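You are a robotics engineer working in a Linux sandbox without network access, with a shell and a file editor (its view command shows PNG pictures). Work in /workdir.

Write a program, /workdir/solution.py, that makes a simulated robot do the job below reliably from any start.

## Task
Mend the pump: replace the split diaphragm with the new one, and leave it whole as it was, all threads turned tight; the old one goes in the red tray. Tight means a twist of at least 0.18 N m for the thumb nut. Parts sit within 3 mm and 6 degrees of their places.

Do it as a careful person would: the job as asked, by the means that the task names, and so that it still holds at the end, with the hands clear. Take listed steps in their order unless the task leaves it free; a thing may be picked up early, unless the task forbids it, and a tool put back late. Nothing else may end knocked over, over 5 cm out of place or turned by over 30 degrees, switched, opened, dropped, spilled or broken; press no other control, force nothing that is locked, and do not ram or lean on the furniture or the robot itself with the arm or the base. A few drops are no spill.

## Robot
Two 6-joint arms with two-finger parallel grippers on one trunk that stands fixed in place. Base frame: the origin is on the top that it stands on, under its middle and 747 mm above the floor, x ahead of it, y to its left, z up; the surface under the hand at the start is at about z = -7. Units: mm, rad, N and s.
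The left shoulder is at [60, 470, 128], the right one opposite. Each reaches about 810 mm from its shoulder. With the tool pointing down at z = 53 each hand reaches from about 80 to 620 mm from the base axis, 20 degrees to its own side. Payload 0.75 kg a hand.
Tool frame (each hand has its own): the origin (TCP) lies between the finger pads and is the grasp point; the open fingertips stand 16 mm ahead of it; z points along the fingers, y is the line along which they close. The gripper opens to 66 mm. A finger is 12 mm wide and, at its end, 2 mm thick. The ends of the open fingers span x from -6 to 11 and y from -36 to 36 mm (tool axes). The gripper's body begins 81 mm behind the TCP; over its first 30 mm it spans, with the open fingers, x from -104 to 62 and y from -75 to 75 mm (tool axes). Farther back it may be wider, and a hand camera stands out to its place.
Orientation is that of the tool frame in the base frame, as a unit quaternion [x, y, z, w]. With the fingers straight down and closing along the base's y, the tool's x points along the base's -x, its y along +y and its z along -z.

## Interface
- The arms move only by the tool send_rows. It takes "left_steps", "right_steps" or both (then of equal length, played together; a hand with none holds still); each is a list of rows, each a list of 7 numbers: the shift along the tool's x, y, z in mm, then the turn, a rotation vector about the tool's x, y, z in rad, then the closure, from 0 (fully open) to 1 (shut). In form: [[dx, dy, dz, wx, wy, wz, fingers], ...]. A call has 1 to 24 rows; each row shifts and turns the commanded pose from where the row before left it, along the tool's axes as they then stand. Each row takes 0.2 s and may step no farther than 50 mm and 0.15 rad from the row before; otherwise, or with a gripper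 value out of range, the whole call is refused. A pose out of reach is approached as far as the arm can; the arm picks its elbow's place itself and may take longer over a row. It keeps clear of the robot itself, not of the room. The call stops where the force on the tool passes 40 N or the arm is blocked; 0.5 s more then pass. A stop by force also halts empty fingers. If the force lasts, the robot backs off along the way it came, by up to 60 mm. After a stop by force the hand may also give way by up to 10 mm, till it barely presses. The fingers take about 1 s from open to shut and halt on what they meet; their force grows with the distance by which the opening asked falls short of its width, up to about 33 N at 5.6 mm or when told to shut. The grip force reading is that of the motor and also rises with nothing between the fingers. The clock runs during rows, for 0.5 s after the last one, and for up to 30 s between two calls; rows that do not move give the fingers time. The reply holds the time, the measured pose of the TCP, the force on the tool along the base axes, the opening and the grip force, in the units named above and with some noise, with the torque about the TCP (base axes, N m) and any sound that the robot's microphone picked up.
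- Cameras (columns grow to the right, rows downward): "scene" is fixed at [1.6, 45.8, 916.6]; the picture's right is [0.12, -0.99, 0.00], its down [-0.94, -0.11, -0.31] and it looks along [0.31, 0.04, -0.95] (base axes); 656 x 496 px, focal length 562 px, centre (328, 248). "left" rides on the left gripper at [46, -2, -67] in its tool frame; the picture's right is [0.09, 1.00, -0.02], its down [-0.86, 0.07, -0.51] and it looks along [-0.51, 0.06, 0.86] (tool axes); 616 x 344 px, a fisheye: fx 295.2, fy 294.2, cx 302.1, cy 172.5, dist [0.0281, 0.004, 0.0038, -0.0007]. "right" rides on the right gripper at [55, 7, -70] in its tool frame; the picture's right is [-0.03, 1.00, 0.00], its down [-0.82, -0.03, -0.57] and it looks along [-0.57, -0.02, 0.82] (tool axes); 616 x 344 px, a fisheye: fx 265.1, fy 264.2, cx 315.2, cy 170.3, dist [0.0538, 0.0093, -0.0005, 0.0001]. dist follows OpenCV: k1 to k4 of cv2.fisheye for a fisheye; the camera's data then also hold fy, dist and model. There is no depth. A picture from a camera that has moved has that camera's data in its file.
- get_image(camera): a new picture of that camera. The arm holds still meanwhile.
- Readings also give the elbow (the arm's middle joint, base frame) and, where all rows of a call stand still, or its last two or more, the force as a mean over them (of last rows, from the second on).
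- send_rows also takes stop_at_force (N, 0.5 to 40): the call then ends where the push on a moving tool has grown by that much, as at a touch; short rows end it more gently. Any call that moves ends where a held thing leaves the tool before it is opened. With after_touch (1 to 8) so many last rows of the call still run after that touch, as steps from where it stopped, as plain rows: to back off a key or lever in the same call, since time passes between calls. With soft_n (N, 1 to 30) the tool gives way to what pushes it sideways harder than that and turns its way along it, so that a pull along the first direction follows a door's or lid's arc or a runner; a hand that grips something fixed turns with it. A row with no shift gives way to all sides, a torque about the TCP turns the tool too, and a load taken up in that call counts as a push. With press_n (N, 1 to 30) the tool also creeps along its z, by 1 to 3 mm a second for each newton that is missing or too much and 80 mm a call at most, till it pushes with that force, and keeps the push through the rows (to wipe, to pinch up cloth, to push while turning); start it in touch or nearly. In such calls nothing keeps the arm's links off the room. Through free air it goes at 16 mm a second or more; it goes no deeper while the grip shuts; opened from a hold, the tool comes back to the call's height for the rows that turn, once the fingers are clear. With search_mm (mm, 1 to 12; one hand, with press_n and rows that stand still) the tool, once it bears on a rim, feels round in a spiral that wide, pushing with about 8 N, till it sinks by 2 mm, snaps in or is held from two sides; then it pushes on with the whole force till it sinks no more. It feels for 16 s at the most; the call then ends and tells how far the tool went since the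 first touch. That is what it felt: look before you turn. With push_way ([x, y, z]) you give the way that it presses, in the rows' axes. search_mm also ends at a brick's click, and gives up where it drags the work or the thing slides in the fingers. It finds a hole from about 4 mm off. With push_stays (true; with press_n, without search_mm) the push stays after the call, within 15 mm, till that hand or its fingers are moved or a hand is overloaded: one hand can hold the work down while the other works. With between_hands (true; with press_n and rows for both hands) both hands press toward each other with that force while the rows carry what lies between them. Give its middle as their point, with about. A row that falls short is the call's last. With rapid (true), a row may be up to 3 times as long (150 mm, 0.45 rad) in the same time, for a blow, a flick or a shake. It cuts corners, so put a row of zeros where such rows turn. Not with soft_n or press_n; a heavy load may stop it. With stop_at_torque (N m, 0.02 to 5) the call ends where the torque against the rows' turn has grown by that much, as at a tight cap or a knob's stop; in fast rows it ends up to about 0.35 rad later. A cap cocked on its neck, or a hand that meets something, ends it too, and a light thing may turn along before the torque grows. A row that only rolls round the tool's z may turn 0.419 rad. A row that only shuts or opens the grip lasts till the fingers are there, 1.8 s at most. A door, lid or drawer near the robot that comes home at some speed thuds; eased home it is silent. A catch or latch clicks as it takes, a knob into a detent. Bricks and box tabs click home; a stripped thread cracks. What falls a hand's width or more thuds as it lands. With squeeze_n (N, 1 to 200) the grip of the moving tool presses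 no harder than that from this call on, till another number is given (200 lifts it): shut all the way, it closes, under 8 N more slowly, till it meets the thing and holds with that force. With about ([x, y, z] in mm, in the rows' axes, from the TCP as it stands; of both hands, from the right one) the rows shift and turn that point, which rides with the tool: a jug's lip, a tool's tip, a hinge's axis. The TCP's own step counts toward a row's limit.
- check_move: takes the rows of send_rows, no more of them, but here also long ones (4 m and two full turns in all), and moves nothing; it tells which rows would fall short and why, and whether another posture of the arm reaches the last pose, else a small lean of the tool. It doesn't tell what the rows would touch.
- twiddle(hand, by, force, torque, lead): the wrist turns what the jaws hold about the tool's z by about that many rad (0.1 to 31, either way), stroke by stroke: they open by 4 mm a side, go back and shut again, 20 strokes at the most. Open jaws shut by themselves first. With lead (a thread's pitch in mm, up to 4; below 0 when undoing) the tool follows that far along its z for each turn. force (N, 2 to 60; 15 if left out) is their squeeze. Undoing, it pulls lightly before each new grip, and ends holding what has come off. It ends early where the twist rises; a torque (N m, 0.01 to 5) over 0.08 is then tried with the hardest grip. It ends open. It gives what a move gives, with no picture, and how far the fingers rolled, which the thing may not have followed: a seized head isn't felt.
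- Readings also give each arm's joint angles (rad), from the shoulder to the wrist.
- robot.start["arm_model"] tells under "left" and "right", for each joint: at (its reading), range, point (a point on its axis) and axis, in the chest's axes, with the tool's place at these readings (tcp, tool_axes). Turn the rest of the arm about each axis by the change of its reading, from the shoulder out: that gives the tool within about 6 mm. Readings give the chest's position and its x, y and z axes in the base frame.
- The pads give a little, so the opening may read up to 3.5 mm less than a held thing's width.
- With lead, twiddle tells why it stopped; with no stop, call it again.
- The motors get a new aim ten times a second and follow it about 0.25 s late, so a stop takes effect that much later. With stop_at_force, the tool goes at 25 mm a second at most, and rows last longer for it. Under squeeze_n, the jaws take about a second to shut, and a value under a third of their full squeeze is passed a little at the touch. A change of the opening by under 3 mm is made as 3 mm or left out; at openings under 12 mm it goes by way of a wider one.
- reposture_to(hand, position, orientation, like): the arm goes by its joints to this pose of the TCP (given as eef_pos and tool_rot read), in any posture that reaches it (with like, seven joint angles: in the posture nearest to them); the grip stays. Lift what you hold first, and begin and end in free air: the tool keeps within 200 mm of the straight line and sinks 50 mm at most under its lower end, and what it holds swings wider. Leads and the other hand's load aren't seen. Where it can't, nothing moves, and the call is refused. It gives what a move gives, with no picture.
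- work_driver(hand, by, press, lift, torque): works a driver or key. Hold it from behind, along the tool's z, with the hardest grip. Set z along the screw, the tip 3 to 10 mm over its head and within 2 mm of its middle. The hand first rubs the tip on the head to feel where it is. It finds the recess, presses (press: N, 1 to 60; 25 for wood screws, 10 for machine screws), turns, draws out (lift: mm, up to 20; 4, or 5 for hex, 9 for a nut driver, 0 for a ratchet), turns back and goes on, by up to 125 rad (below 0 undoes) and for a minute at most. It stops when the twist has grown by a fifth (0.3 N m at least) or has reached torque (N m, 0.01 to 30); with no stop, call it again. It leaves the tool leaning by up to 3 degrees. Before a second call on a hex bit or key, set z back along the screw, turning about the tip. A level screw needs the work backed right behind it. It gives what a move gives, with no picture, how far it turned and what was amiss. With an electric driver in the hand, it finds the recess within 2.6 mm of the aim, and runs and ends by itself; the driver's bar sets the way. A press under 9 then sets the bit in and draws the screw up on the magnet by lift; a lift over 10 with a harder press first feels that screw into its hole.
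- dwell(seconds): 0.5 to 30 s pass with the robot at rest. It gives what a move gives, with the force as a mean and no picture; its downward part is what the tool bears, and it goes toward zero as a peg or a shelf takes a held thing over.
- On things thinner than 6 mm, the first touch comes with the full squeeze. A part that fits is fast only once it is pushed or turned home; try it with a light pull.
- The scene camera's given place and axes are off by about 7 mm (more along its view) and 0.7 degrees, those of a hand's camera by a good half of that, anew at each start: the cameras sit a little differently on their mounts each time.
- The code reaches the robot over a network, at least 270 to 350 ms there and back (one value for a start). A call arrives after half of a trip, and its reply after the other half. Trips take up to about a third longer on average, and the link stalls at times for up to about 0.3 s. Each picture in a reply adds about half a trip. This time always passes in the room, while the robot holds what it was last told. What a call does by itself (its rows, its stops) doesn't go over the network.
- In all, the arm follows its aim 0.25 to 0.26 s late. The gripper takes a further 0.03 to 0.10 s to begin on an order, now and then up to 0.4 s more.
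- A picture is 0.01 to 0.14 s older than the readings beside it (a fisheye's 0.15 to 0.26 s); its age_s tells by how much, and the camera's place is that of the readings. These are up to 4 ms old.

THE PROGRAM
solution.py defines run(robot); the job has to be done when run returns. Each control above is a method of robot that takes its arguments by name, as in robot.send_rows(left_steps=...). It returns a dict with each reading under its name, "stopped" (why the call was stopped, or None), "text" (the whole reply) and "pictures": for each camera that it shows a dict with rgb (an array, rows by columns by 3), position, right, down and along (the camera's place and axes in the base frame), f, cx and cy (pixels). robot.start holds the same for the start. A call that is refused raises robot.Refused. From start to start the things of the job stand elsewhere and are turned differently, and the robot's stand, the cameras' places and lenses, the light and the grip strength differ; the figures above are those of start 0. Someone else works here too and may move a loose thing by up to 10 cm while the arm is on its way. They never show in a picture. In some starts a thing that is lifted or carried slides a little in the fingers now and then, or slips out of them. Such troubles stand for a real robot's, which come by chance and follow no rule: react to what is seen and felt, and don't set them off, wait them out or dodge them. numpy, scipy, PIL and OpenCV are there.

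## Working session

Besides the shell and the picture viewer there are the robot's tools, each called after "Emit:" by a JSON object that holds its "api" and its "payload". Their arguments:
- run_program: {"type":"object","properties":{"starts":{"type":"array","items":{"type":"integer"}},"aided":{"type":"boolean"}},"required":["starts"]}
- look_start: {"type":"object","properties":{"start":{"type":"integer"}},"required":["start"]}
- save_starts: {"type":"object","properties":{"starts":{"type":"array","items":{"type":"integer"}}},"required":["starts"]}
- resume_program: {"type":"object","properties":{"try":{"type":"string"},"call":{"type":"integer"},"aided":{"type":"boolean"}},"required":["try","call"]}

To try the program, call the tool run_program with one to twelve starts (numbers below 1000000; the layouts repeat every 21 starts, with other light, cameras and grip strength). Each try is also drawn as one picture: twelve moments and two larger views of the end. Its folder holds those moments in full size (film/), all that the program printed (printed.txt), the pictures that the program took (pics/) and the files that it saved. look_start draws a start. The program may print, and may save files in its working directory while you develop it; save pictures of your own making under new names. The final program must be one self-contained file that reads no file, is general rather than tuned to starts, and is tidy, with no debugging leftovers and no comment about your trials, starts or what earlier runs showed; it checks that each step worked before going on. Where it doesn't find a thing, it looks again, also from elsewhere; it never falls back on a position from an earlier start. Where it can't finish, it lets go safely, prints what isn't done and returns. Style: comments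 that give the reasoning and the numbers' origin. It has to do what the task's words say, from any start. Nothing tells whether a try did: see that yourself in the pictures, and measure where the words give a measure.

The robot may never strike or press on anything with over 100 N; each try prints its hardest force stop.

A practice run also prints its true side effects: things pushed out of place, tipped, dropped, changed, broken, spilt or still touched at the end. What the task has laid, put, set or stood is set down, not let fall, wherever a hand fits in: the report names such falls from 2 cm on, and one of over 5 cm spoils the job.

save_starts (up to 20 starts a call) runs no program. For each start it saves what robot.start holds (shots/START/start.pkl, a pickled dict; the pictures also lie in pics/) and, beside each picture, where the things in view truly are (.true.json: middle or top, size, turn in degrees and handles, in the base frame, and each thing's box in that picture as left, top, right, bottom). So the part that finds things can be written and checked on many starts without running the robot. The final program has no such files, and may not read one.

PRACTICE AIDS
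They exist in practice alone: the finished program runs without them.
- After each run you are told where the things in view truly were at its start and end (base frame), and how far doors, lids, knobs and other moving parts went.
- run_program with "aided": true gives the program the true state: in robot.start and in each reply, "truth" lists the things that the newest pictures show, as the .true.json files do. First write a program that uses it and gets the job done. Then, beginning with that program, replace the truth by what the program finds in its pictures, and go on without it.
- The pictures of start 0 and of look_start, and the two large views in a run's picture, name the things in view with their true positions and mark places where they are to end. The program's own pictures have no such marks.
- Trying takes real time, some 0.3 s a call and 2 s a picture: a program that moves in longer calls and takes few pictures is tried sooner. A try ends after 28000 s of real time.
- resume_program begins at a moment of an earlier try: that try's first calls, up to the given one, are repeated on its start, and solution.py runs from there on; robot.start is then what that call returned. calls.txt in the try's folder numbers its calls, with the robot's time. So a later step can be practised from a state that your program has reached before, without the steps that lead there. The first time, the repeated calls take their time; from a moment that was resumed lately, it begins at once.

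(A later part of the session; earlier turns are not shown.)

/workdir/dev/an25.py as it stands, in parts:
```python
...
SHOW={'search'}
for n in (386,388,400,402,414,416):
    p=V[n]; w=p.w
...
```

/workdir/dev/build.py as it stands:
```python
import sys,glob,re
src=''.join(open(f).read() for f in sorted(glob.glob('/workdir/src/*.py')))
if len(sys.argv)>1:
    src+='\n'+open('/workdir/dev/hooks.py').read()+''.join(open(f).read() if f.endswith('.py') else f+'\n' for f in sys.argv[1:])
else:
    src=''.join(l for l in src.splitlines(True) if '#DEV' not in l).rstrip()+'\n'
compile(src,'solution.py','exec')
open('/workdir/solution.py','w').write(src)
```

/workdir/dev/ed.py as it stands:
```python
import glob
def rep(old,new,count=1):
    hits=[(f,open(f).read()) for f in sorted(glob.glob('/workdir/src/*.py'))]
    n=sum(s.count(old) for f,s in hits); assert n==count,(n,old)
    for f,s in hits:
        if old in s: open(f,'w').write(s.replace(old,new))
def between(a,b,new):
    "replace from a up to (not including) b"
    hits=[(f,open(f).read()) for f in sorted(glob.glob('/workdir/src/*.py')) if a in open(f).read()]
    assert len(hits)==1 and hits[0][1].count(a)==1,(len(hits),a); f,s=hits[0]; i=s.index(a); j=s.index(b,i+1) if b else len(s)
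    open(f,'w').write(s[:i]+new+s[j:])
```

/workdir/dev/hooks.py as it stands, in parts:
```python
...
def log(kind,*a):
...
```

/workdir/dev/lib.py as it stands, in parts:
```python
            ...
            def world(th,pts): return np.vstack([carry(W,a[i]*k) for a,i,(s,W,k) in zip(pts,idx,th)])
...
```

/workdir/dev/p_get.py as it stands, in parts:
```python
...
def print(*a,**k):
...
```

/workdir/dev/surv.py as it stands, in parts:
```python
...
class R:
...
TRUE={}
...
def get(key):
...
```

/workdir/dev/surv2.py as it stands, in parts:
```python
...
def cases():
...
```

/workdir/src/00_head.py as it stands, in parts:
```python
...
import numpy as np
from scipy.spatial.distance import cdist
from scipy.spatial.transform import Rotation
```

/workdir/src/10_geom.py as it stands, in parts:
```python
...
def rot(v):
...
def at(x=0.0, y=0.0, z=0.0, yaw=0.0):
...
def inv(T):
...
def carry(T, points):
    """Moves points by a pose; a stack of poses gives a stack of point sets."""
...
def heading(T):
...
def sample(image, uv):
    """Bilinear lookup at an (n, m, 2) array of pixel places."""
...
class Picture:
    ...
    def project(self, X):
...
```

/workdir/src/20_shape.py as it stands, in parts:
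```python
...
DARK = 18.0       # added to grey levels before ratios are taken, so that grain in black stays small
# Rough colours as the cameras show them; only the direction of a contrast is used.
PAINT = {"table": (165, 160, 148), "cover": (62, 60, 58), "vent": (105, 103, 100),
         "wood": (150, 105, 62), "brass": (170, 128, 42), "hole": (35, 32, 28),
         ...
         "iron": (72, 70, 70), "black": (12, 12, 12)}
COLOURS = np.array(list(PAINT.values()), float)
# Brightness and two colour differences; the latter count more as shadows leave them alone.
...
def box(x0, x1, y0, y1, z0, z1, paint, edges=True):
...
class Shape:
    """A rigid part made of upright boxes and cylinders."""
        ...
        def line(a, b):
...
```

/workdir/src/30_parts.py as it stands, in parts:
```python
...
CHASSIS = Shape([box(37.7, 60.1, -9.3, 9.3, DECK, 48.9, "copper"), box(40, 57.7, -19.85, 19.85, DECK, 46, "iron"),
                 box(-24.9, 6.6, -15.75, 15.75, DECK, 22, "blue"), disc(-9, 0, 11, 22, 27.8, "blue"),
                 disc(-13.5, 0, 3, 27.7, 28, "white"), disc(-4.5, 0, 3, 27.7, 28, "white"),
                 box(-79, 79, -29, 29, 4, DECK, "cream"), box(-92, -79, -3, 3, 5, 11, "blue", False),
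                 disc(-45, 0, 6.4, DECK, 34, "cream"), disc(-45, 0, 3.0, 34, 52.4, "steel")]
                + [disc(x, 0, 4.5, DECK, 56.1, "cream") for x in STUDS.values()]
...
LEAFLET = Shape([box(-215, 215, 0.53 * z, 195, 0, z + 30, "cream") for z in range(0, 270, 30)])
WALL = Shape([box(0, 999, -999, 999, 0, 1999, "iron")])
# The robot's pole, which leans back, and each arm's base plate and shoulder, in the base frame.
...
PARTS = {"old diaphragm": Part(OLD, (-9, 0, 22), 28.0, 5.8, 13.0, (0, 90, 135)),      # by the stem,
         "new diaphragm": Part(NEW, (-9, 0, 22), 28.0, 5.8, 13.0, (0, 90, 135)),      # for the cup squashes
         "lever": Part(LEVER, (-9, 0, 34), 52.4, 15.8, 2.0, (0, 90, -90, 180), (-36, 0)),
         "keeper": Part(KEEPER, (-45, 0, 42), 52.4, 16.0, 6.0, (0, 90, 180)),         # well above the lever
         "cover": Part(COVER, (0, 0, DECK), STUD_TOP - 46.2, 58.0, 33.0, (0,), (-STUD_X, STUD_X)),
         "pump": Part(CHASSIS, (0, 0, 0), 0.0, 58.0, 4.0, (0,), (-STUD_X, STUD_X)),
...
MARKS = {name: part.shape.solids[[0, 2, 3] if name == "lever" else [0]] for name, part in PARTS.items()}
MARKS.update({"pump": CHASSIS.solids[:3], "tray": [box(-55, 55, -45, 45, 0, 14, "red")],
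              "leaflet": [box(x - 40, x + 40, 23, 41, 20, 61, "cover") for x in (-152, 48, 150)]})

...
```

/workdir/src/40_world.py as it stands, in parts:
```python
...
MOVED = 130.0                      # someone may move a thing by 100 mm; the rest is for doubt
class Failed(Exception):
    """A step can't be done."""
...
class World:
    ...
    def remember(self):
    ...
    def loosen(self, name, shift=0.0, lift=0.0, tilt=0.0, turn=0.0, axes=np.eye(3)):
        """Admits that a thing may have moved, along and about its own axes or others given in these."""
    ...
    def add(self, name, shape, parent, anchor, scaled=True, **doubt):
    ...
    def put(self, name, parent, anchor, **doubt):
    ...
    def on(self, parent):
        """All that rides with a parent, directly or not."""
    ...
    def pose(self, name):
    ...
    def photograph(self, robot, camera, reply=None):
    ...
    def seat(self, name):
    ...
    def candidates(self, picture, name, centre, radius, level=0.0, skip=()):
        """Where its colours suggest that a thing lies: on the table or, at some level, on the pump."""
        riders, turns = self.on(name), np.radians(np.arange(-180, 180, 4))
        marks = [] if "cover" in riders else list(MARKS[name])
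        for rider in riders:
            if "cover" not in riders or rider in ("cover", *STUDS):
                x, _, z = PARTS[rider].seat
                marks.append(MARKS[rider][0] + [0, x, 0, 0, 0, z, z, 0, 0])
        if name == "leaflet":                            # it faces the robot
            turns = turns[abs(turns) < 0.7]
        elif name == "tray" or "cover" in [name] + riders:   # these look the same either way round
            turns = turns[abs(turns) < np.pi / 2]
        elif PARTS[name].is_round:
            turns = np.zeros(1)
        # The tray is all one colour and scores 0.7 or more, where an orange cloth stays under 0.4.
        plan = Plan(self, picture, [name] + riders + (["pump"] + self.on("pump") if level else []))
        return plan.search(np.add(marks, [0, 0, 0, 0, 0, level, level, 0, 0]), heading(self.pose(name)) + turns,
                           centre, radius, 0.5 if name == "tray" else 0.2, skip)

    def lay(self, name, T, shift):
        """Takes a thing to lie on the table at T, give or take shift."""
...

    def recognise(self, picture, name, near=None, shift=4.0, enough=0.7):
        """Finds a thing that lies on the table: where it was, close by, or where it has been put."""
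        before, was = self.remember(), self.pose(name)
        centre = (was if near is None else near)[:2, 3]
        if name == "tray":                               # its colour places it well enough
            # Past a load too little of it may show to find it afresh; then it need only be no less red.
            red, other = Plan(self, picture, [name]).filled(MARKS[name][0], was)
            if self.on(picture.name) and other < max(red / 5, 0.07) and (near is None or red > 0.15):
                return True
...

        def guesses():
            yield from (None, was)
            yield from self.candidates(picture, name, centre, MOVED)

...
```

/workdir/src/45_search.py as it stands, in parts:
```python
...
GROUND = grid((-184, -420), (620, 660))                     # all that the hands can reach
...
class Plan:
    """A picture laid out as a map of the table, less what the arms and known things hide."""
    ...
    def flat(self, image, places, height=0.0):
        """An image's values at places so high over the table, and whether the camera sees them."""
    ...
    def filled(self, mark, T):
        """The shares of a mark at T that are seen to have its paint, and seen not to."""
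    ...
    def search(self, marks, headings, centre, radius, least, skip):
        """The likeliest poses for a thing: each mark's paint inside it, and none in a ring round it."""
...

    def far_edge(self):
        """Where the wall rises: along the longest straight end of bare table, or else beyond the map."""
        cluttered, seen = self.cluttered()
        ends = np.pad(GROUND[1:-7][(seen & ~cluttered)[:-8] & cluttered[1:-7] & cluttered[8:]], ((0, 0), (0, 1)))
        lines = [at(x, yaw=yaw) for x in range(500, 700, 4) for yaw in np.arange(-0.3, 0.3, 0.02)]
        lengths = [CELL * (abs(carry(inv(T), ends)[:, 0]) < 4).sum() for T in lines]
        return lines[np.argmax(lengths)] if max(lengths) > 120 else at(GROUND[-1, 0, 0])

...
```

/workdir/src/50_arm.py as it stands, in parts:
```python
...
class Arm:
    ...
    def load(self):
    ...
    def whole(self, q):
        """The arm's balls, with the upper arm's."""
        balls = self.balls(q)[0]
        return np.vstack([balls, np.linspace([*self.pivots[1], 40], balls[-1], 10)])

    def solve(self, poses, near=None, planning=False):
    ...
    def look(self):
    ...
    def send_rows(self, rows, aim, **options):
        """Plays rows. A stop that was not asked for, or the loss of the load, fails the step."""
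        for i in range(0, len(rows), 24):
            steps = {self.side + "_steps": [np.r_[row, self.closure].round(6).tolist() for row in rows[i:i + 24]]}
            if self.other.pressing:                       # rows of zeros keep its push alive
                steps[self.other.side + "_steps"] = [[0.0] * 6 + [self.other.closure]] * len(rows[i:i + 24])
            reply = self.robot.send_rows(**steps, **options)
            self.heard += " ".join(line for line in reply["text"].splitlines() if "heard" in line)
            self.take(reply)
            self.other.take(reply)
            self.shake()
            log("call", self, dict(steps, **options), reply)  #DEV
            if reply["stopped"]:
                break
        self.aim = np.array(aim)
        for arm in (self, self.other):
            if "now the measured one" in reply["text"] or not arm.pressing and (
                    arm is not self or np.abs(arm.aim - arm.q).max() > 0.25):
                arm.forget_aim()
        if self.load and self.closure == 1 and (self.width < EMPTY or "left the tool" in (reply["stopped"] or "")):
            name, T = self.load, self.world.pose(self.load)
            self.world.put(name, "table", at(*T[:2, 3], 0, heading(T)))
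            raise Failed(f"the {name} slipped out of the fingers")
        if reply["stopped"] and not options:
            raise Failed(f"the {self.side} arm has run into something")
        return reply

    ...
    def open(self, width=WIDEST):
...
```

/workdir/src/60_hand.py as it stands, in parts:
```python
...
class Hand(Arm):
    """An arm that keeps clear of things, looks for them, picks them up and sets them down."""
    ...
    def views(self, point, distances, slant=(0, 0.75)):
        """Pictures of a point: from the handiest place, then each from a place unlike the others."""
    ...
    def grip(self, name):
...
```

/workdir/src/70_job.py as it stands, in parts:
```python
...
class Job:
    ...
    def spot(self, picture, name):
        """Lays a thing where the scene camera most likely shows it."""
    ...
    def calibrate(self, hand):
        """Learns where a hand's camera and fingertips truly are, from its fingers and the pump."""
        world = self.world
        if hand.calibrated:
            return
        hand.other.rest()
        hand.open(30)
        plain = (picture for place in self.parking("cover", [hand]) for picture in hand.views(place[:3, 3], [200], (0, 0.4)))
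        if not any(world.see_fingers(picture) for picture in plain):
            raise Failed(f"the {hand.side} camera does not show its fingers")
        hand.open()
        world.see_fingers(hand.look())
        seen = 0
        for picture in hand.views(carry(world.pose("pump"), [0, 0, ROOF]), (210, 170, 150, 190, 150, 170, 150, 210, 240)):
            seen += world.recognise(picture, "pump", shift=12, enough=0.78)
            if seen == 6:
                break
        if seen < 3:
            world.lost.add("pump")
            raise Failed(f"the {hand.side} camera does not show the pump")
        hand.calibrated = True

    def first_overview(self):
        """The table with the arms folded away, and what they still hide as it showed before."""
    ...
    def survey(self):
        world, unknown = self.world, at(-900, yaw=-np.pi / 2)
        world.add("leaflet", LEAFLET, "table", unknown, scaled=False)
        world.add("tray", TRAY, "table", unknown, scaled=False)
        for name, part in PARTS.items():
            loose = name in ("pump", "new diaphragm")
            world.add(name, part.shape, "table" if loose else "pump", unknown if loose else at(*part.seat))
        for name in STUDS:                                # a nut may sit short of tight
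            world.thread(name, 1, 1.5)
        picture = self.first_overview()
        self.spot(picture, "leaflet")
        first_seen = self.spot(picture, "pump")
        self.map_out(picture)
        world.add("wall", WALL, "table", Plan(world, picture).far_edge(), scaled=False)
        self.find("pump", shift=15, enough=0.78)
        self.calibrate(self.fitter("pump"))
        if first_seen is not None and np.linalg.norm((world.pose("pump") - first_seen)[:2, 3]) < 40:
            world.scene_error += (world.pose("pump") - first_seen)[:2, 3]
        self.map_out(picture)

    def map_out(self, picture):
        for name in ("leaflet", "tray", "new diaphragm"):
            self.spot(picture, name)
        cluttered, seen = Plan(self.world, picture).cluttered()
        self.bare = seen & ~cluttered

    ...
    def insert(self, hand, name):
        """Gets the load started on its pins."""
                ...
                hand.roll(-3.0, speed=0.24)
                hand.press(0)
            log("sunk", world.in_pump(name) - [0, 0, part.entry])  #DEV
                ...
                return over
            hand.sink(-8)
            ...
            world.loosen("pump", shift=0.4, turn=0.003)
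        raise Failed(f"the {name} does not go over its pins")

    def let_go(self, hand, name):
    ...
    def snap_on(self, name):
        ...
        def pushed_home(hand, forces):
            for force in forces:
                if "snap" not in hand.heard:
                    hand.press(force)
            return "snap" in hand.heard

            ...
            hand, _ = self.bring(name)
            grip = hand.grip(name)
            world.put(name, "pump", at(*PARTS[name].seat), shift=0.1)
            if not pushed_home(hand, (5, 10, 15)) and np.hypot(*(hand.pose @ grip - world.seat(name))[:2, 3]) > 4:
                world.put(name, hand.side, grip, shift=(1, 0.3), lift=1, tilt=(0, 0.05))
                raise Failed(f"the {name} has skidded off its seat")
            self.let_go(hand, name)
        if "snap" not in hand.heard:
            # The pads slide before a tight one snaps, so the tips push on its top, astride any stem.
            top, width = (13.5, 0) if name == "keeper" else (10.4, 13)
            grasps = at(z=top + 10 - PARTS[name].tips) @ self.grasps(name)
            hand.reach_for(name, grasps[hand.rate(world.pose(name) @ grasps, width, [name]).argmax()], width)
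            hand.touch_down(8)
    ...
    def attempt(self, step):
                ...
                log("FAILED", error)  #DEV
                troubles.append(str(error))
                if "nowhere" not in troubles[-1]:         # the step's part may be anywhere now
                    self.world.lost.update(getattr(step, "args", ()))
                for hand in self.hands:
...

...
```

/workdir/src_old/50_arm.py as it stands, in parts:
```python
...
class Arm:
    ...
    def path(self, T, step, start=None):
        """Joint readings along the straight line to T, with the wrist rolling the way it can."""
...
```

View /workdir/view/a.jpg

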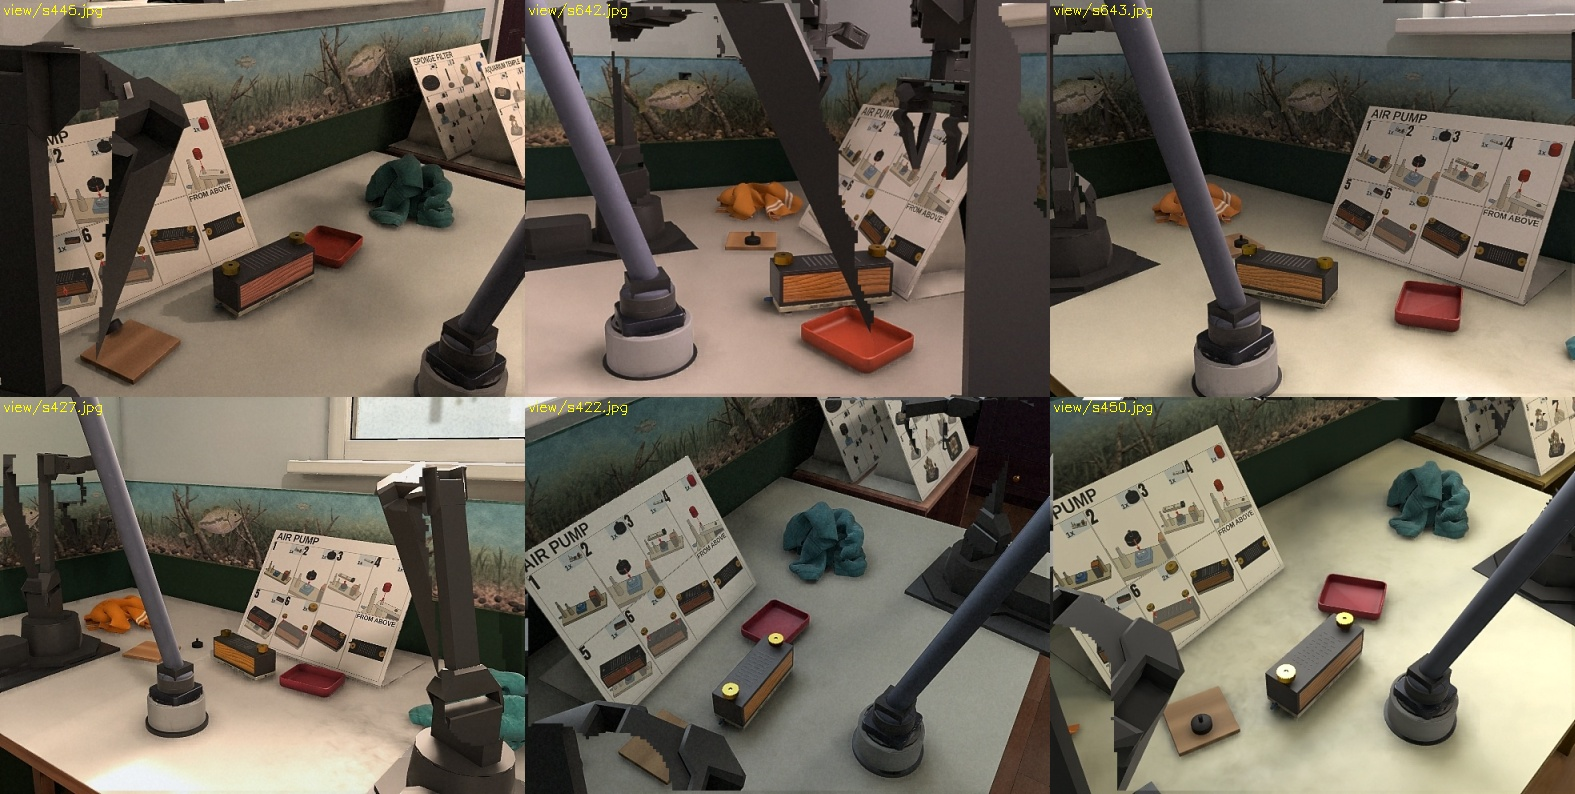

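```bash
cd /workdir/dev && cat > /tmp/t.py <<'E'
import sys; sys.path.insert(0,'/workdir/dev')
from surv import *
ims=[]
for key in ['r643','r422','r427','r444','r641','r36','r21','r213','r12']:
    try: job,p=get(key)
    except Exception as e: print(key,e); continue
    t=TRUE.get(int(key[1:])%21,{}).get('air pump leaflet')
    if not t: continue
    T=at(*t['centre'][:2],t['centre'][2]-132.5 if len(t['centre'])>2 else -3,np.radians(t.get('yaw',-90)))@at(0,-96)
    u,v=np.meshgrid(np.arange(-240,240),np.arange(330,-30,-1))
    X=carry(inv(p.read)@T,np.dstack([u,v*np.cos(np.radians(62)),v*np.sin(np.radians(62))]))
    im=sample(p.rgb,p.project(X))[...,::-1].astype(np.uint8).copy()
    for a in range(-200,201,50): cv2.line(im,(a+240,350),(a+240,360),(0,255,255))
    for b in range(0,301,50): cv2.line(im,(0,330-b),(10,330-b),(0,255,255))
    ims.append(im); print(key)
while len(ims)<6: ims.append(0*im)
cv2.imwrite('/workdir/view/b.jpg',np.vstack([np.hstack(ims[:3]),np.hstack(ims[3:6])]))
print([(k,v['air pump leaflet']['centre'][:2],v['air pump leaflet'].get('yaw')) for k,v in sorted(TRUE.items()) if 'air pump leaflet' in v])
E
python3 /tmp/t.py
```

```text
r643
r422
r427
r444
r641
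r36
r21
r213
r12
[(0, [590.0, 83.0], -101.0), (1, [472.0, 240.0], -103.0), (2, array([497.07,  19.36]), None), (3, [522.0, -106.0], -105.0), (4, [522.0, 223.0], -81.0), (5, [547.0, 4.0], -69.0), (6, array([577.77,  52.7 ]), None), (7, [467.0, -25.0], -96.0), (8, [467.0, 138.0], -96.0), (9, [468.0, 150.0], -78.0), (10, array([591.07,  74.64]), None), (11, array([584.28, 119.54]), None), (12, [488.0, 203.0], -94.0), (13, [517.0, -23.0], -96.0), (14, [491.0, 198.0], -86.0), (15, array([557.07,  93.36]), None), (16, [507.0, 96.0], -88.0), (17, [548.0, 44.0], -96.0), (18, array([517.77,  78.7 ]), None), (19, [542.0, 182.0], -98.0)]
```

View /workdir/view/b.jpg

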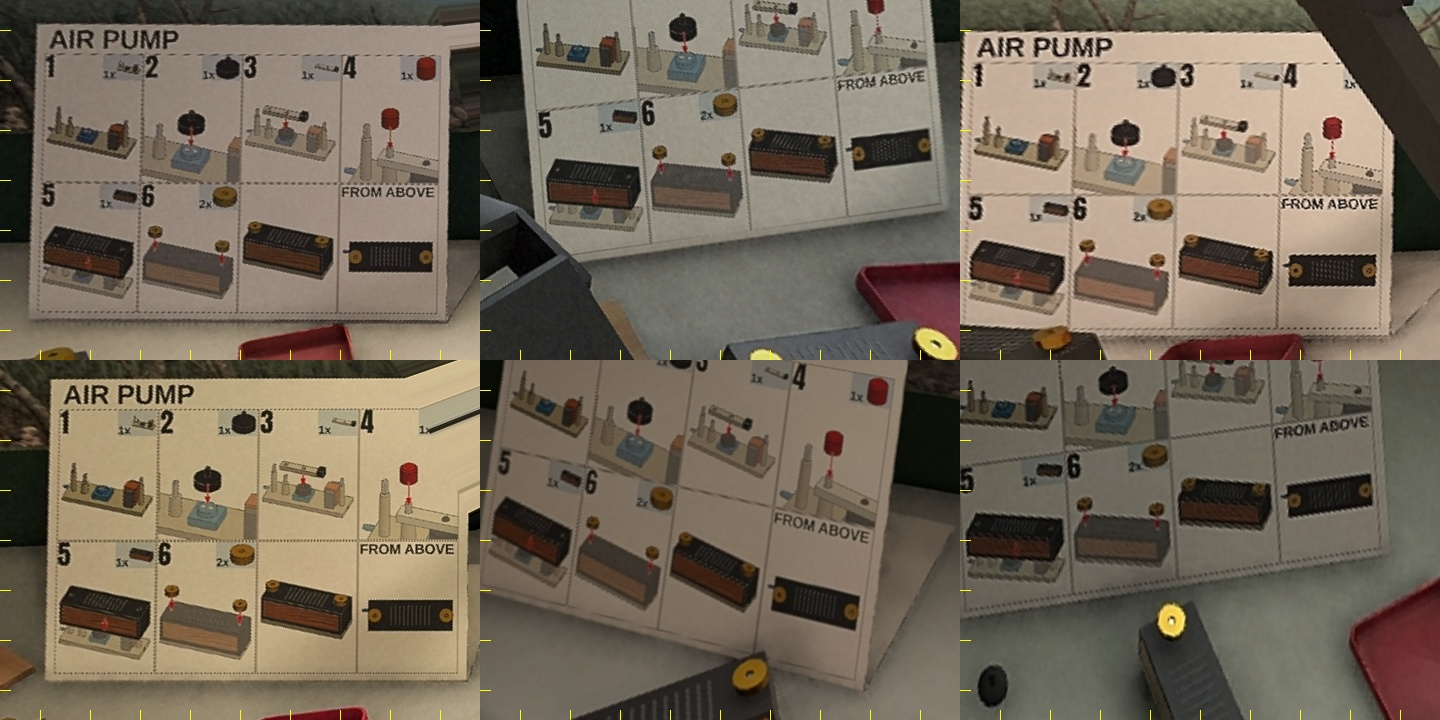

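```bash
cd /workdir && cat > /tmp/e.py <<'E'
import sys; sys.path.insert(0,'/workdir/dev')
from ed import *
rep('''        """The arm's balls, with the upper arm's."""
        balls = self.balls(q)[0]
        return np.vstack([balls, np.linspace([*self.pivots[1], 40], balls[-1], 10)])
''','''        """The arm's balls with the upper arm's, which rises to a corner 6 cm behind the elbow."""
        balls = self.balls(q)[0]
        return np.vstack([balls, np.linspace([*self.pivots[1], 40], 2.4 * balls[-1] - 1.4 * balls[-2], 10)])
''')
rep('''WALL = Shape(''','''# Its dark drawings: how far to the right of its middle, and how far up the sheet.
DRAWINGS = [(-180, 72), (-152, 68), (-124, 64), (-75, 52), (-30, 47), (20, 74), (48, 70), (76, 66),
            (128, 63), (151, 63), (174, 63), (-52, 196), (147, 202), (-17, 251), (182, 252)]
WALL = Shape(''')
rep('''MARKS.update({"pump": CHASSIS.solids[:3], "tray": [box(-55, 55, -45, 45, 0, 14, "red")],
              "leaflet": [box(x - 40, x + 40, 23, 41, 20, 61, "cover") for x in (-152, 48, 150)]})''',
'''MARKS.update({"pump": CHASSIS.solids[:3], "tray": [box(-55, 55, -45, 45, 0, 14, "tray")]})''')
between('''PAINT = {''','''COLOURS = ''','''PAINT = {"table": (165, 160, 148), "cover": (62, 60, 58), "vent": (105, 103, 100), "wood": (150, 105, 62),
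         "brass": (170, 128, 42), "hole": (35, 32, 28), "cream": (150, 143, 125), "white": (195, 192, 178),
         "worn": (108, 104, 98), "blue": (48, 85, 125), "red": (150, 45, 42), "rubber": (32, 31, 31),
         "steel": (135, 135, 135), "copper": (150, 80, 42), "iron": (72, 70, 70), "black": (12, 12, 12),
         "tray": (152, 60, 57)}
''')
rep('''        if name == "leaflet":                            # it faces the robot
            turns = turns[abs(turns) < 0.7]
        elif name == "tray" or "cover" in [name] + riders:   # these look the same either way round''','''        if name == "tray" or "cover" in [name] + riders:     # these look the same either way round''')
rep('''    def far_edge(self):''','''    def leaflet(self):
        """How well the leaflet shows, and where: its drawings are darker than the paper 36 mm above and below."""
        places, green = GROUND[::4, ::4], np.log(self.rgb[..., 1] + DARK)
        yaws = np.arange(-0.6, 0.6, 0.05) - np.pi / 2        # it faces the robot
        scores = np.zeros((len(yaws),) + places.shape[:2])
        for score, yaw in zip(scores, yaws):
            sheet = rot([0, 0, yaw]) @ rot([np.radians(62), 0, 0])
            for across, up in DRAWINGS:
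                points = [sheet @ [across, up + more, 0] for more in (0, 36, -36)]
                (ink, above, below), seen = zip(*(self.flat(green, places + point[:2], point[2]) for point in points))
                darker = np.minimum(above, below) - ink - abs(above - below) / 2
                score += np.all(seen, 0) * np.clip(2 * darker, -0.5, 1) / len(DRAWINGS)
        i, *cell = np.unravel_index(scores.argmax(), scores.shape)
        return scores.max(), at(*places[tuple(cell)], 0, yaws[i])

    def far_edge(self):''')
E
python3 /tmp/e.py; cat > dev/surv3.py <<'E'
from surv2 import *
import surv
def one(key):
    s=int(key[1:]); r=R()
    if key[0]=='r':
        d=cases()[s]; r.start=load(d+'/log.pkl')[0][2]
        for c in ('scene','left','right'): r.start['pictures'][c]['rgb']=cv2.imread(f'{d}/pics/000_{c}.png')[...,::-1]
        p=next(iter(views(os.path.basename(d),0,6,'before').values()))
    else: r.start=pickle.load(open(f'/workdir/shots/{s}/start.pkl','rb'))
    job=Job(r); w=job.world; ps=[w.photograph(r,c,r.start) for c in ('scene','left','right')]
    if key[0]=='r':
        Hand.fold_away=lambda h:setattr(h,'q',p.joints[h.side]); job.overview=lambda:p; ps[0]=job.first_overview()
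    t=TRUE.get(s%21,{}).get('air pump leaflet',{'centre':[513,49]}); out=[]
    for p in ps:
        sc,T=Plan(w,p).leaflet(); out+=[sc,np.linalg.norm(carry(T,[0,96,0])[:2]-t['centre'][:2])]
    return key,ps[0].read[2,3],'yaw' in t,np.array(out)
if __name__=='__main__':
    res=Pool(2).map(one,eval(sys.argv[1])); pickle.dump(res,open('/tmp/leaf.pkl','wb'))
    for k,z,ok,o in res:
        if z<800 or o[1]>25 or o[0]<0.5: print(k,round(z),'' if ok else '?',o)
E
cd dev; time OMP_NUM_THREADS=1 python3 surv3.py "['r%d'%s for s in cases()]+['s25','s46','s105','s88','s28']"
```

```text
r12 745  [ 1.   19.78  0.47  8.41  0.29 40.8 ]
r207 1198 ? [  1.    35.63   0.37 226.6    0.28  61.36]
r36 1261 ? [  0.97  44.57   0.39 228.42   0.34  37.73]
r213 564  [  0.87  24.66   0.13 231.43   0.47  23.24]
r218 1071  [  0.99  27.24   0.6   26.23   0.11 235.92]
r422 711 ? [  1.    16.09   0.46 219.15   0.34  31.55]
r423 1241  [  1.    28.72   0.24 345.28   0.52  23.24]
r426 1253 ? [  1.    40.7    0.43 188.29   0.34 112.32]
r427 455  [ 1.   16.19  0.39 12.36  0.4  15.39]
r444 622  [  0.93  24.39   0.2  195.96   0.4   23.24]
r445 495  [  0.73  24.45   0.57  38.68   0.2  444.84]
r446 955  [  0.73  31.19   0.24 138.26   0.44  26.16]
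r450 678  [ 0.71 46.03  0.53 10.14  0.6  26.99]
r639 942  [  0.8   25.05   0.48 191.96   0.36  24.95]
r640 956 ? [ 0.84 32.88  0.4  37.84  0.53 48.52]
r641 736 ? [  1.    47.32   0.53  45.27   0.21 210.19]
r642 330  [  0.74  34.66   0.4    5.45   0.29 475.99]
r643 396  [  1.    34.24   0.19 183.02   0.57  26.35]
r644 898  [  0.93  39.17   0.59  57.57   0.26 119.17]
r645 1269 ? [ 0.98 45.13  0.48 32.25  0.33 36.31]
r648 1226 ? [ 1.   38.62  0.53 19.04  0.27 18.87]
r649 933  [ 0.73 29.07  0.58 25.29  0.27 71.59]
r650 744 ? [ 1.   25.25  0.4  10.71  0.4  53.76]
s25 395  [  0.8   26.01   0.66  46.1    0.24 451.11]
s46 664  [ 0.39 74.68  0.53 45.88  0.27  8.84]
s105 573  [ 0.61 36.68  0.53 12.72  0.28 41.44]
s88 755  [  0.47  21.43   0.55  38.33   0.25 465.76]
s28 791  [  0.18 312.43   0.64  17.03   0.53  14.27]
real	2m11.442s
user	3m59.347s
sys	0m5.081s
```

```bash
cd /workdir && cat > /tmp/e.py <<'E'
import sys; sys.path.insert(0,'/workdir/dev')
from ed import *
rep('''        i, *cell = np.unravel_index(scores.argmax(), scores.shape)
        return scores.max(), at(*places[tuple(cell)], 0, yaws[i])
''','''        i, *cell = np.unravel_index(gaussian_filter(scores, 1).argmax(), scores.shape)
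        return scores.max(), at(*places[tuple(cell)], 0, yaws[i])
''')
rep('''from scipy.spatial.distance''','''from scipy.ndimage import gaussian_filter
from scipy.spatial.distance''')
E
python3 /tmp/e.py; cd dev; python3 - <<'E'
s=open('surv3.py').read()
s=s.replace("out+=[sc,np.linalg.norm(carry(T,[0,96,0])[:2]-t['centre'][:2])]","out+=[sc,*(T[:2,:2].T@(carry(T,[0,96,0])[:2]-t['centre'][:2])),np.degrees(heading(T))-t.get('yaw',np.nan)]")
s=s[:s.index("    for k,z,ok,o in res")]+'''    np.set_printoptions(precision=1)
    for k,z,ok,o in res:
        if ok and (np.hypot(*o[1:3])>22 or o[0]<0.6): print(k,round(z),o)
    A=np.array([o for k,z,ok,o in res if ok and k[0]=='r']); print(A.mean(0)[:4],A.std(0)[:4])
    B=np.vstack([A[:,4:8],A[:,8:]]); bad=np.hypot(B[:,1],B[:,2])>70; np.set_printoptions(precision=2); print('hands: false',np.sort(B[bad,0])[-5:],'true',np.percentile(B[~bad,0],[10,50,90]))
'''
open('surv3.py','w').write(s)
E
time OMP_NUM_THREADS=1 python3 surv3.py "['r%d'%s for s in cases() if s%21 not in (2,6,10,11,15,18)]+['s25','s46','s105','s88','s28']"
```

```text
r213 564 [   0.9   22.4  -15.9    0.7    0.1  222.7 -112.7  -19.4    0.5   18.4   -0.4    0.7]
r218 1071 [  1.   23.    6.9   0.3   0.6  16.7  -9.9   0.3   0.1  73.9 -52.7  17.5]
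r423 1241 [  1.    2.8  28.6   0.7   0.2 -31.6 188.3 -19.4   0.5  16.5   7.3   0.7]
r446 955 [  0.7   9.8  29.6  -0.9   0.2  37.2 158.9  -9.5   0.4  -8.7   2.3  -0.9]
r450 678 [   0.7   37.1   27.3   -0.5    0.5 -204.6    2.8   -0.5    0.6   12.    24.2   -0.5]
r642 330 [  0.7 -25.   24.    4.    0.4  -4.6   7.7   1.1   0.3 -73.1 198.2  -4.6]
r643 396 [  1.  -16.3  42.1   3.1   0.2 -34.1 183.  -28.4   0.6   7.3  27.3  -2.6]
r644 898 [  0.9   4.1  36.3   1.7   0.6 -16.5  45.8  -1.1   0.3   5.3  29.2  -6.9]
s46 664 [  0.4   7.9  17.6   5.3   0.5   0.1  37.9  -6.1   0.3 -31.4 185.5 -20.5]
s105 573 [  0.6  25.8 -27.5   2.4   0.5   0.4   8.3  -0.5   0.3  21.    4.1   2.4]
s88 755 [   0.5   -3.9   21.3    2.5    0.6   -7.9   38.3   -6.1    0.3 -259.7  -77.     8.2]
s28 791 [  0.2  21.6  -9.4   0.3   0.6  20.8  -1.4   0.3   0.5   8.5 -11.4  -5.5]
[0.9 3.  7.9 0.4] [ 0.1 11.6 12.3  1.1]
hands: false [0.3  0.38 0.39 0.48 0.53] true [0.28 0.41 0.6 ]
real	2m2.951s
user	3m26.567s
sys	0m4.401s
```

```bash
cd /workdir && cat > /tmp/e.py <<'E'
import sys; sys.path.insert(0,'/workdir/dev')
from ed import *
between('''DRAWINGS = [''','''WALL = Shape(''','''DRAWINGS = [(-180, 79), (-152, 75), (-124, 71), (-75, 59), (-30, 54), (20, 81), (48, 77), (76, 73),
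            (128, 70), (151, 70), (174, 70), (-52, 203), (147, 209), (-17, 258), (182, 259)]
''')
rep('''"""How well the leaflet shows, and where: its drawings are darker than the paper 36 mm above and below."""''',
    '''"""Where the leaflet stands: its drawings are darker than the paper 36 mm above and below them."""''')
rep('''        return scores.max(), at(*places[tuple(cell)], 0, yaws[i])''','''        return at(*places[tuple(cell)], 0, yaws[i])''')
rep(''' * np.clip(2 * darker, -0.5, 1) / len(DRAWINGS)''',''' * np.clip(darker, -0.25, 0.5)''')
rep('''        self.spot(picture, "leaflet")
        first_seen''','''        world.lay("leaflet", Plan(world, picture).leaflet(), 6)       # first, for it shows pumps too
        first_seen''')
rep('''            world.scene_error += (world.pose("pump") - first_seen)[:2, 3]
        self.map_out(picture)
''','''            world.scene_error += (world.pose("pump") - first_seen)[:2, 3]
        world.lay("leaflet", Plan(world, picture, ["leaflet"]).leaflet(), 6)
        self.map_out(picture)
''')
rep('''        for name in ("leaflet", "tray", "new diaphragm"):''','''        for name in ("tray", "new diaphragm"):''')
# the push drags the pump
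between('''            grip = hand.grip(name)
            world.put(name, "pump", at(*PARTS[name].seat), shift=0.1)''','''        if "snap" not in hand.heard:
            # The pads''','''            grip = hand.grip(name)
            world.put(name, "pump", at(*PARTS[name].seat), shift=0.1)
            world.loosen("pump", shift=3, turn=0.02)      # the push may drag it along
            if not pushed_home(hand, (5, 10, 15)):
                world.recognise(hand.look(), "pump", enough=0.55)
                log("skid", (hand.pose @ grip - world.seat(name))[:3, 3])  #DEV
                if np.hypot(*(hand.pose @ grip - world.seat(name))[:2, 3]) > (8 if name == "keeper" else 4):
                    world.put(name, hand.side, grip, shift=(1, 0.3), lift=1, tilt=(0, 0.05))
                    raise Failed(f"the {name} has skidded off its seat")
            self.let_go(hand, name)
''')
rep('''                troubles.append(str(error))
''','''                troubles.append(str(error))
                self.world.loosen("pump", shift=2.5, turn=0.02)
''')
rep('''        raise Failed(f"the {name} does not go over its pins")''','''        world.lost.add("pump")
        raise Failed(f"the {name} does not go over its pins")''')
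rep('''            raise Failed(f"the {self.side} arm has run into something")''','''            raise Failed(f"the {self.side} hand has run into something or lost its grip")''')
E
python3 /tmp/e.py; sed -i "s/for n in (386,388,400,402,414,416):/for n in (386,388,400,402,414,416):\n    V[n].w.lay('leaflet',at(400,200,0,-1.6),1)/" dev/an25.py; python3 dev/an25.py 2>&1 | tr '\n' ' '; cd dev;  time OMP_NUM_THREADS=1 python3 surv2.py "list(cases())"
```

```text
[ WARN:0@2.281] global loadsave.cpp:1063 imwrite_ Unsupported depth image for selected encoder is fallbacked to CV_8U. 386   # search 0.34 [229. -82.] -58.0   # search 0.18 [217. -60.] -58.0   # search 0.17 [203. -84.] 74.0 388   # search 0.53 [239. -80.] 14.0   # search 0.3 [231. -56.] 18.0   # search 0.28 [ 247. -104.] 14.0 400   # search 0.67 [237. -82.] -74.0   # search 0.42 [ 249. -104.] -70.0   # search 0.4 [263. -82.] 62.0 402   # search 0.83 [237. -84.] -74.0   # search 0.57 [ 245. -108.] -70.0   # search 0.48 [263. -90.] 62.0 414   # search 0.8 [239. -80.] -82.0   # search 0.48 [ 247. -104.] -74.0   # search 0.44 [231. -56.] 6.0 416   # search 0.82 [239. -82.] -78.0   # search 0.55 [ 247. -106.] -70.0   # search 0.45 [265. -84.] 74.0 12 z745 pump 0.63* 0.48* | tray 0.97* 0.62* | new  0.92* 0.29 wall 618
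36 z1261 pump 0.58* 0.42 | tray 0.92* 0.59 | new  0.85 0.59 wall 618
213 z564 pump 0.54* 0.42 | tray 0.70* 0.58 | new  0.60 0.43 wall 618
422 z711 pump 0.30 0.29* | tray 0.70* 0.51* | new  0.52 0.50 wall 618
426 z1253 pump 0.27 0.25 | tray 0.83* 0.53* | new  0.89* 0.51 wall 618
427 z455 pump 0.64* 0.37 | tray 0.65* 0.56* | new  0.42 0.39 wall 560
444 z622 pump 0.74* 0.42 | tray 0.83* 0.58* | new  0.90* 0.36 wall 618
445 z495 pump 0.59* 0.41 | tray 0.63* 0.52* | new  0.71* 0.48 wall 618
450 z678 pump 0.24 0.24* | tray 0.60* | new  0.80* 0.44 wall 618
453 z914 pump 0.25 0.24 | tray 0.87* 0.54* | new  0.85* 0.45 wall 618
641 z736 pump 0.80* 0.61 | tray 0.87* 0.54 | new  0.90* 0.56 wall 618
642 z330 pump 0.65* 0.42 | tray 0.63* 0.63* | new  0.73 0.71* wall 618
643 z396 pump 0.53* 0.35 | tray 0.72* 0.71* | new  0.33 0.29 wall 618
650 z744 pump 0.58* 0.43? | tray 0.94* 0.61? | new  0.87* 0.52? wall 618
pump ok 53.0 / 57 true [0.44 0.53 0.7 ] false [0.27 0.46 0.61]
tray ok 57.0 / 57 true [0.6  0.65 0.88] false [0.   0.55 0.61]
new diaphragm ok 51.0 / 57 true [0.71 0.76 0.89] false [0.45 0.6  0.85]
real	3m11.058s
user	5m20.519s
sys	0m11.303s
```

```bash
cd /workdir && cat > /tmp/e.py <<'E'
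import sys; sys.path.insert(0,'/workdir/dev')
from ed import *
between('''    def recognise(self, picture, name, near=None''','''        def guesses():''','''    def recognise_tray(self, picture, near):
        """Its colour places the tray well enough. Past a load too little of it may show to find it
        afresh; then it need only be no less red where it was."""
        was = self.pose("tray")
        red, other = Plan(self, picture, ["tray"]).filled(MARKS["tray"][0], was)
        has_stayed = bool(self.on(picture.name)) and other < max(red / 5, 0.07)
        if has_stayed and near is None:
            return True
        for T in self.candidates(picture, "tray", (was if near is None else near)[:2, 3], MOVED):
            self.lay("tray", T, 4)
            return True
        return has_stayed and red > 0.15

    def recognise(self, picture, name, near=None, shift=4.0, enough=0.7):
        """Finds a thing that lies on the table: where it was, close by, or where it has been put."""
        if name == "tray":
            return self.recognise_tray(picture, near)
        before, was = self.remember(), self.pose(name)
        centre = (was if near is None else near)[:2, 3]

''')
rep('''scores 0.7 or more, where an orange cloth stays under 0.4''','''scores 0.6 or more, where an orange cloth stays under 0.4''')
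E
python3 /tmp/e.py; cat dev/dryall.sh; time bash dev/dryall.sh "[0,12]"
```

```text
cd /workdir/dev; export OMP_NUM_THREADS=1 OPENBLAS_NUM_THREADS=1; (timeout 570 python3 dry.py "list($1)[::2]" $2 > /tmp/d0 2>&1 & timeout 570 python3 dry.py "list($1)[1::2]" $2 > /tmp/d1 2>&1; wait); cat /tmp/d0 /tmp/d1
0 [220.  36.] -74 n:l51/2.6^5 f:r13/6.0^8 k:l27@0^5 o:l22@40^8 n:l36/2.9^5 f:r50/3.4^5 537 149 64s
12 [282.  46.] -10 n:l40/3.1^3 f:l27/2.6^5 k:l28@-0^8 o:l29@46^5 n:l41/3.1^3 f:l26/2.6^5 541 144 62s
real	1m5.057s
user	1m48.983s
sys	0m15.992s
```

```bash
cd /workdir/dev && cat > /tmp/t.py <<'E'
import sys; sys.path.insert(0,'/workdir/dev')
from surv2 import *
def one(s):
    d=cases()[s]; out=[]
    V=views(os.path.basename(d),0,75,'before'); ks=list(V); w=V[ks[-1]].w; tray=w.pose('tray')
    for n in [ks[0]]+ks[-12::4]:
        p=V[n]; S=[]; lib2.log=lambda k,*a:S.append(a) if k=='search' else 0
        skip=[tray@at(x,y) for x in range(-100,101,20) for y in range(-100,101,20)]
        list(Plan(p.w,p,['tray']).search(np.array(MARKS['tray']),np.radians(np.arange(-90,90,12)),(300,100),900,0.05,skip))
        out.append((S[0][0],s,n,*S[0][1]) if S else (0,s,n,0,0))
    return max(out)
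if __name__=='__main__':
    res=sorted(Pool(2).map(one,list(cases())))
    print(np.array(res[-8:]))
E
time OMP_NUM_THREADS=1 python3 /tmp/t.py
```

```text
[[  0.33  32.    37.   498.   606.  ]
 [  0.34 205.    49.   244.   566.  ]
 [  0.35  38.     4.   474.   580.  ]
 [  0.37 426.     4.   376.   504.  ]
 [  0.39 420.     4.   416.   322.  ]
 [  0.39 444.     4.   456.   436.  ]
 [  0.41 207.    49.   346.   538.  ]
 [  0.48 421.     3.   302.   632.  ]]
real	2m24.729s
user	3m55.224s
sys	0m8.685s
```

```bash
cd /workdir && python3 - <<'E'
import sys; sys.path.insert(0,'/workdir/dev')
from ed import *
rep('an orange cloth stays under 0.4','an orange cloth stays under 0.5')
rep('0.5 if name == "tray" else 0.2','0.52 if name == "tray" else 0.2')
E
cat > dev/q.sh <<'E'
#!/bin/bash
# one line a run: sounds, twists, probes
for d in /workdir/runs/$1*; do echo "$(basename $d) snap $(grep -c 'heard: snap' $d/out.txt) pop $(grep -c 'heard: pop' $d/out.txt) other [$(grep -o 'heard: [a-z ]*' $d/out.txt | grep -v 'snap\|pop' | cut -c8- | tr '\n' ' ')] probes $(grep -c '# sunk' $d/out.txt) $(grep -E '# (tight|proud|skid)' $d/out.txt | cut -d'#' -f2 | tr -s ' ' | tr '\n' ';')"; done
E
bash dev/q.sh 064; ls runs/064_start641/film; python3 - <<'E'
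import cv2
im=cv2.imread('/workdir/runs/064_start641/film.png'); print(im.shape)
E
```

```text
064_start639 snap 2 pop 2 other [] probes 31  tight 0.33 0.11; tight 0.33 0.13;
064_start640 snap 2 pop 2 other [] probes 6  tight 0.33 -0.32; tight 0.34 0.35;
064_start641 snap 2 pop 2 other [] probes 6  tight 0.34 0.11; tight 0.37 0.22;
064_start642 snap 0 pop 2 other [] probes 0 
064_start643 snap 2 pop 2 other [] probes 6  tight 0.36 0.18; tight 0.35 0.76;
064_start644 snap 2 pop 2 other [] probes 7  tight 0.35 0.5; tight 0.33 -1.23;
064_start645 snap 2 pop 2 other [] probes 6  tight 0.36 1.4; tight 0.47 -0.36;
064_start646 snap 2 pop 2 other [] probes 6  tight 0.33 -0.15; tight 0.35 0.34;
064_start647 snap 2 pop 2 other [] probes 6  tight 0.34 -0.02; tight 0.4 0.51;
064_start648 snap 2 pop 2 other [] probes 6  tight 0.33 0.54; tight 0.44 0.56;
064_start649 snap 2 pop 2 other [] probes 6  tight 0.33 -1.1; tight 0.33 1.02;
064_start650 snap 2 pop 2 other [] probes 6  tight 0.34 0.28; tight 0.34 0.02;
00_0s.png
01_54s.png
02_108s.png
03_185s.png
04_298s.png
05_450s.png
06_599s.png
07_760s.png
08_939s.png
09_1158s.png
10_1356s.png
11_1635s.png
(1000, 1280, 3)
```

```bash
cd /workdir && cat > dev/ends.py <<'E'
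import cv2,sys,glob,numpy as np
ims=[]
for k in sys.argv[2:]:
    im=cv2.imread(f'/workdir/runs/{sys.argv[1]}_start{k}/film.png')[-480:]
    im=cv2.resize(im,None,fx=0.65,fy=0.65,interpolation=cv2.INTER_AREA); cv2.putText(im,k,(5,300),0,0.7,(0,255,255),2); ims.append(im)
if len(ims)%2: ims.append(0*im)
cv2.imwrite('/workdir/view/a.jpg',np.vstack([np.hstack(ims[i:i+2]) for i in range(0,len(ims),2)]))
E
python3 dev/ends.py 064 640 641 645 648
```

```text
(no output)
```

View /workdir/view/a.jpg

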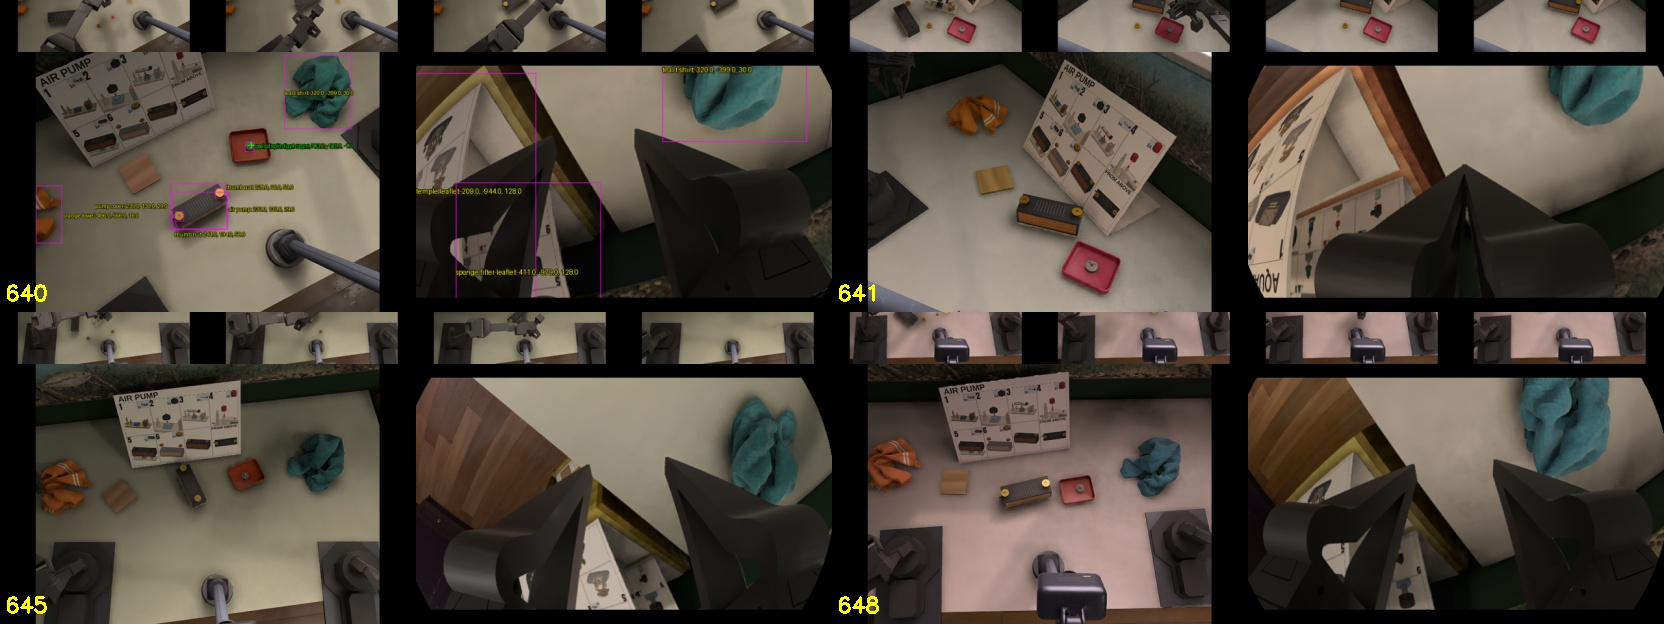

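```bash
cd /workdir && cp -r src bak/src_065 && python3 dev/build.py "MAXFAIL=14"; df -h /workdir | tail -1
```

```text
/dev/vda        252G   12G   70G  15% /
```

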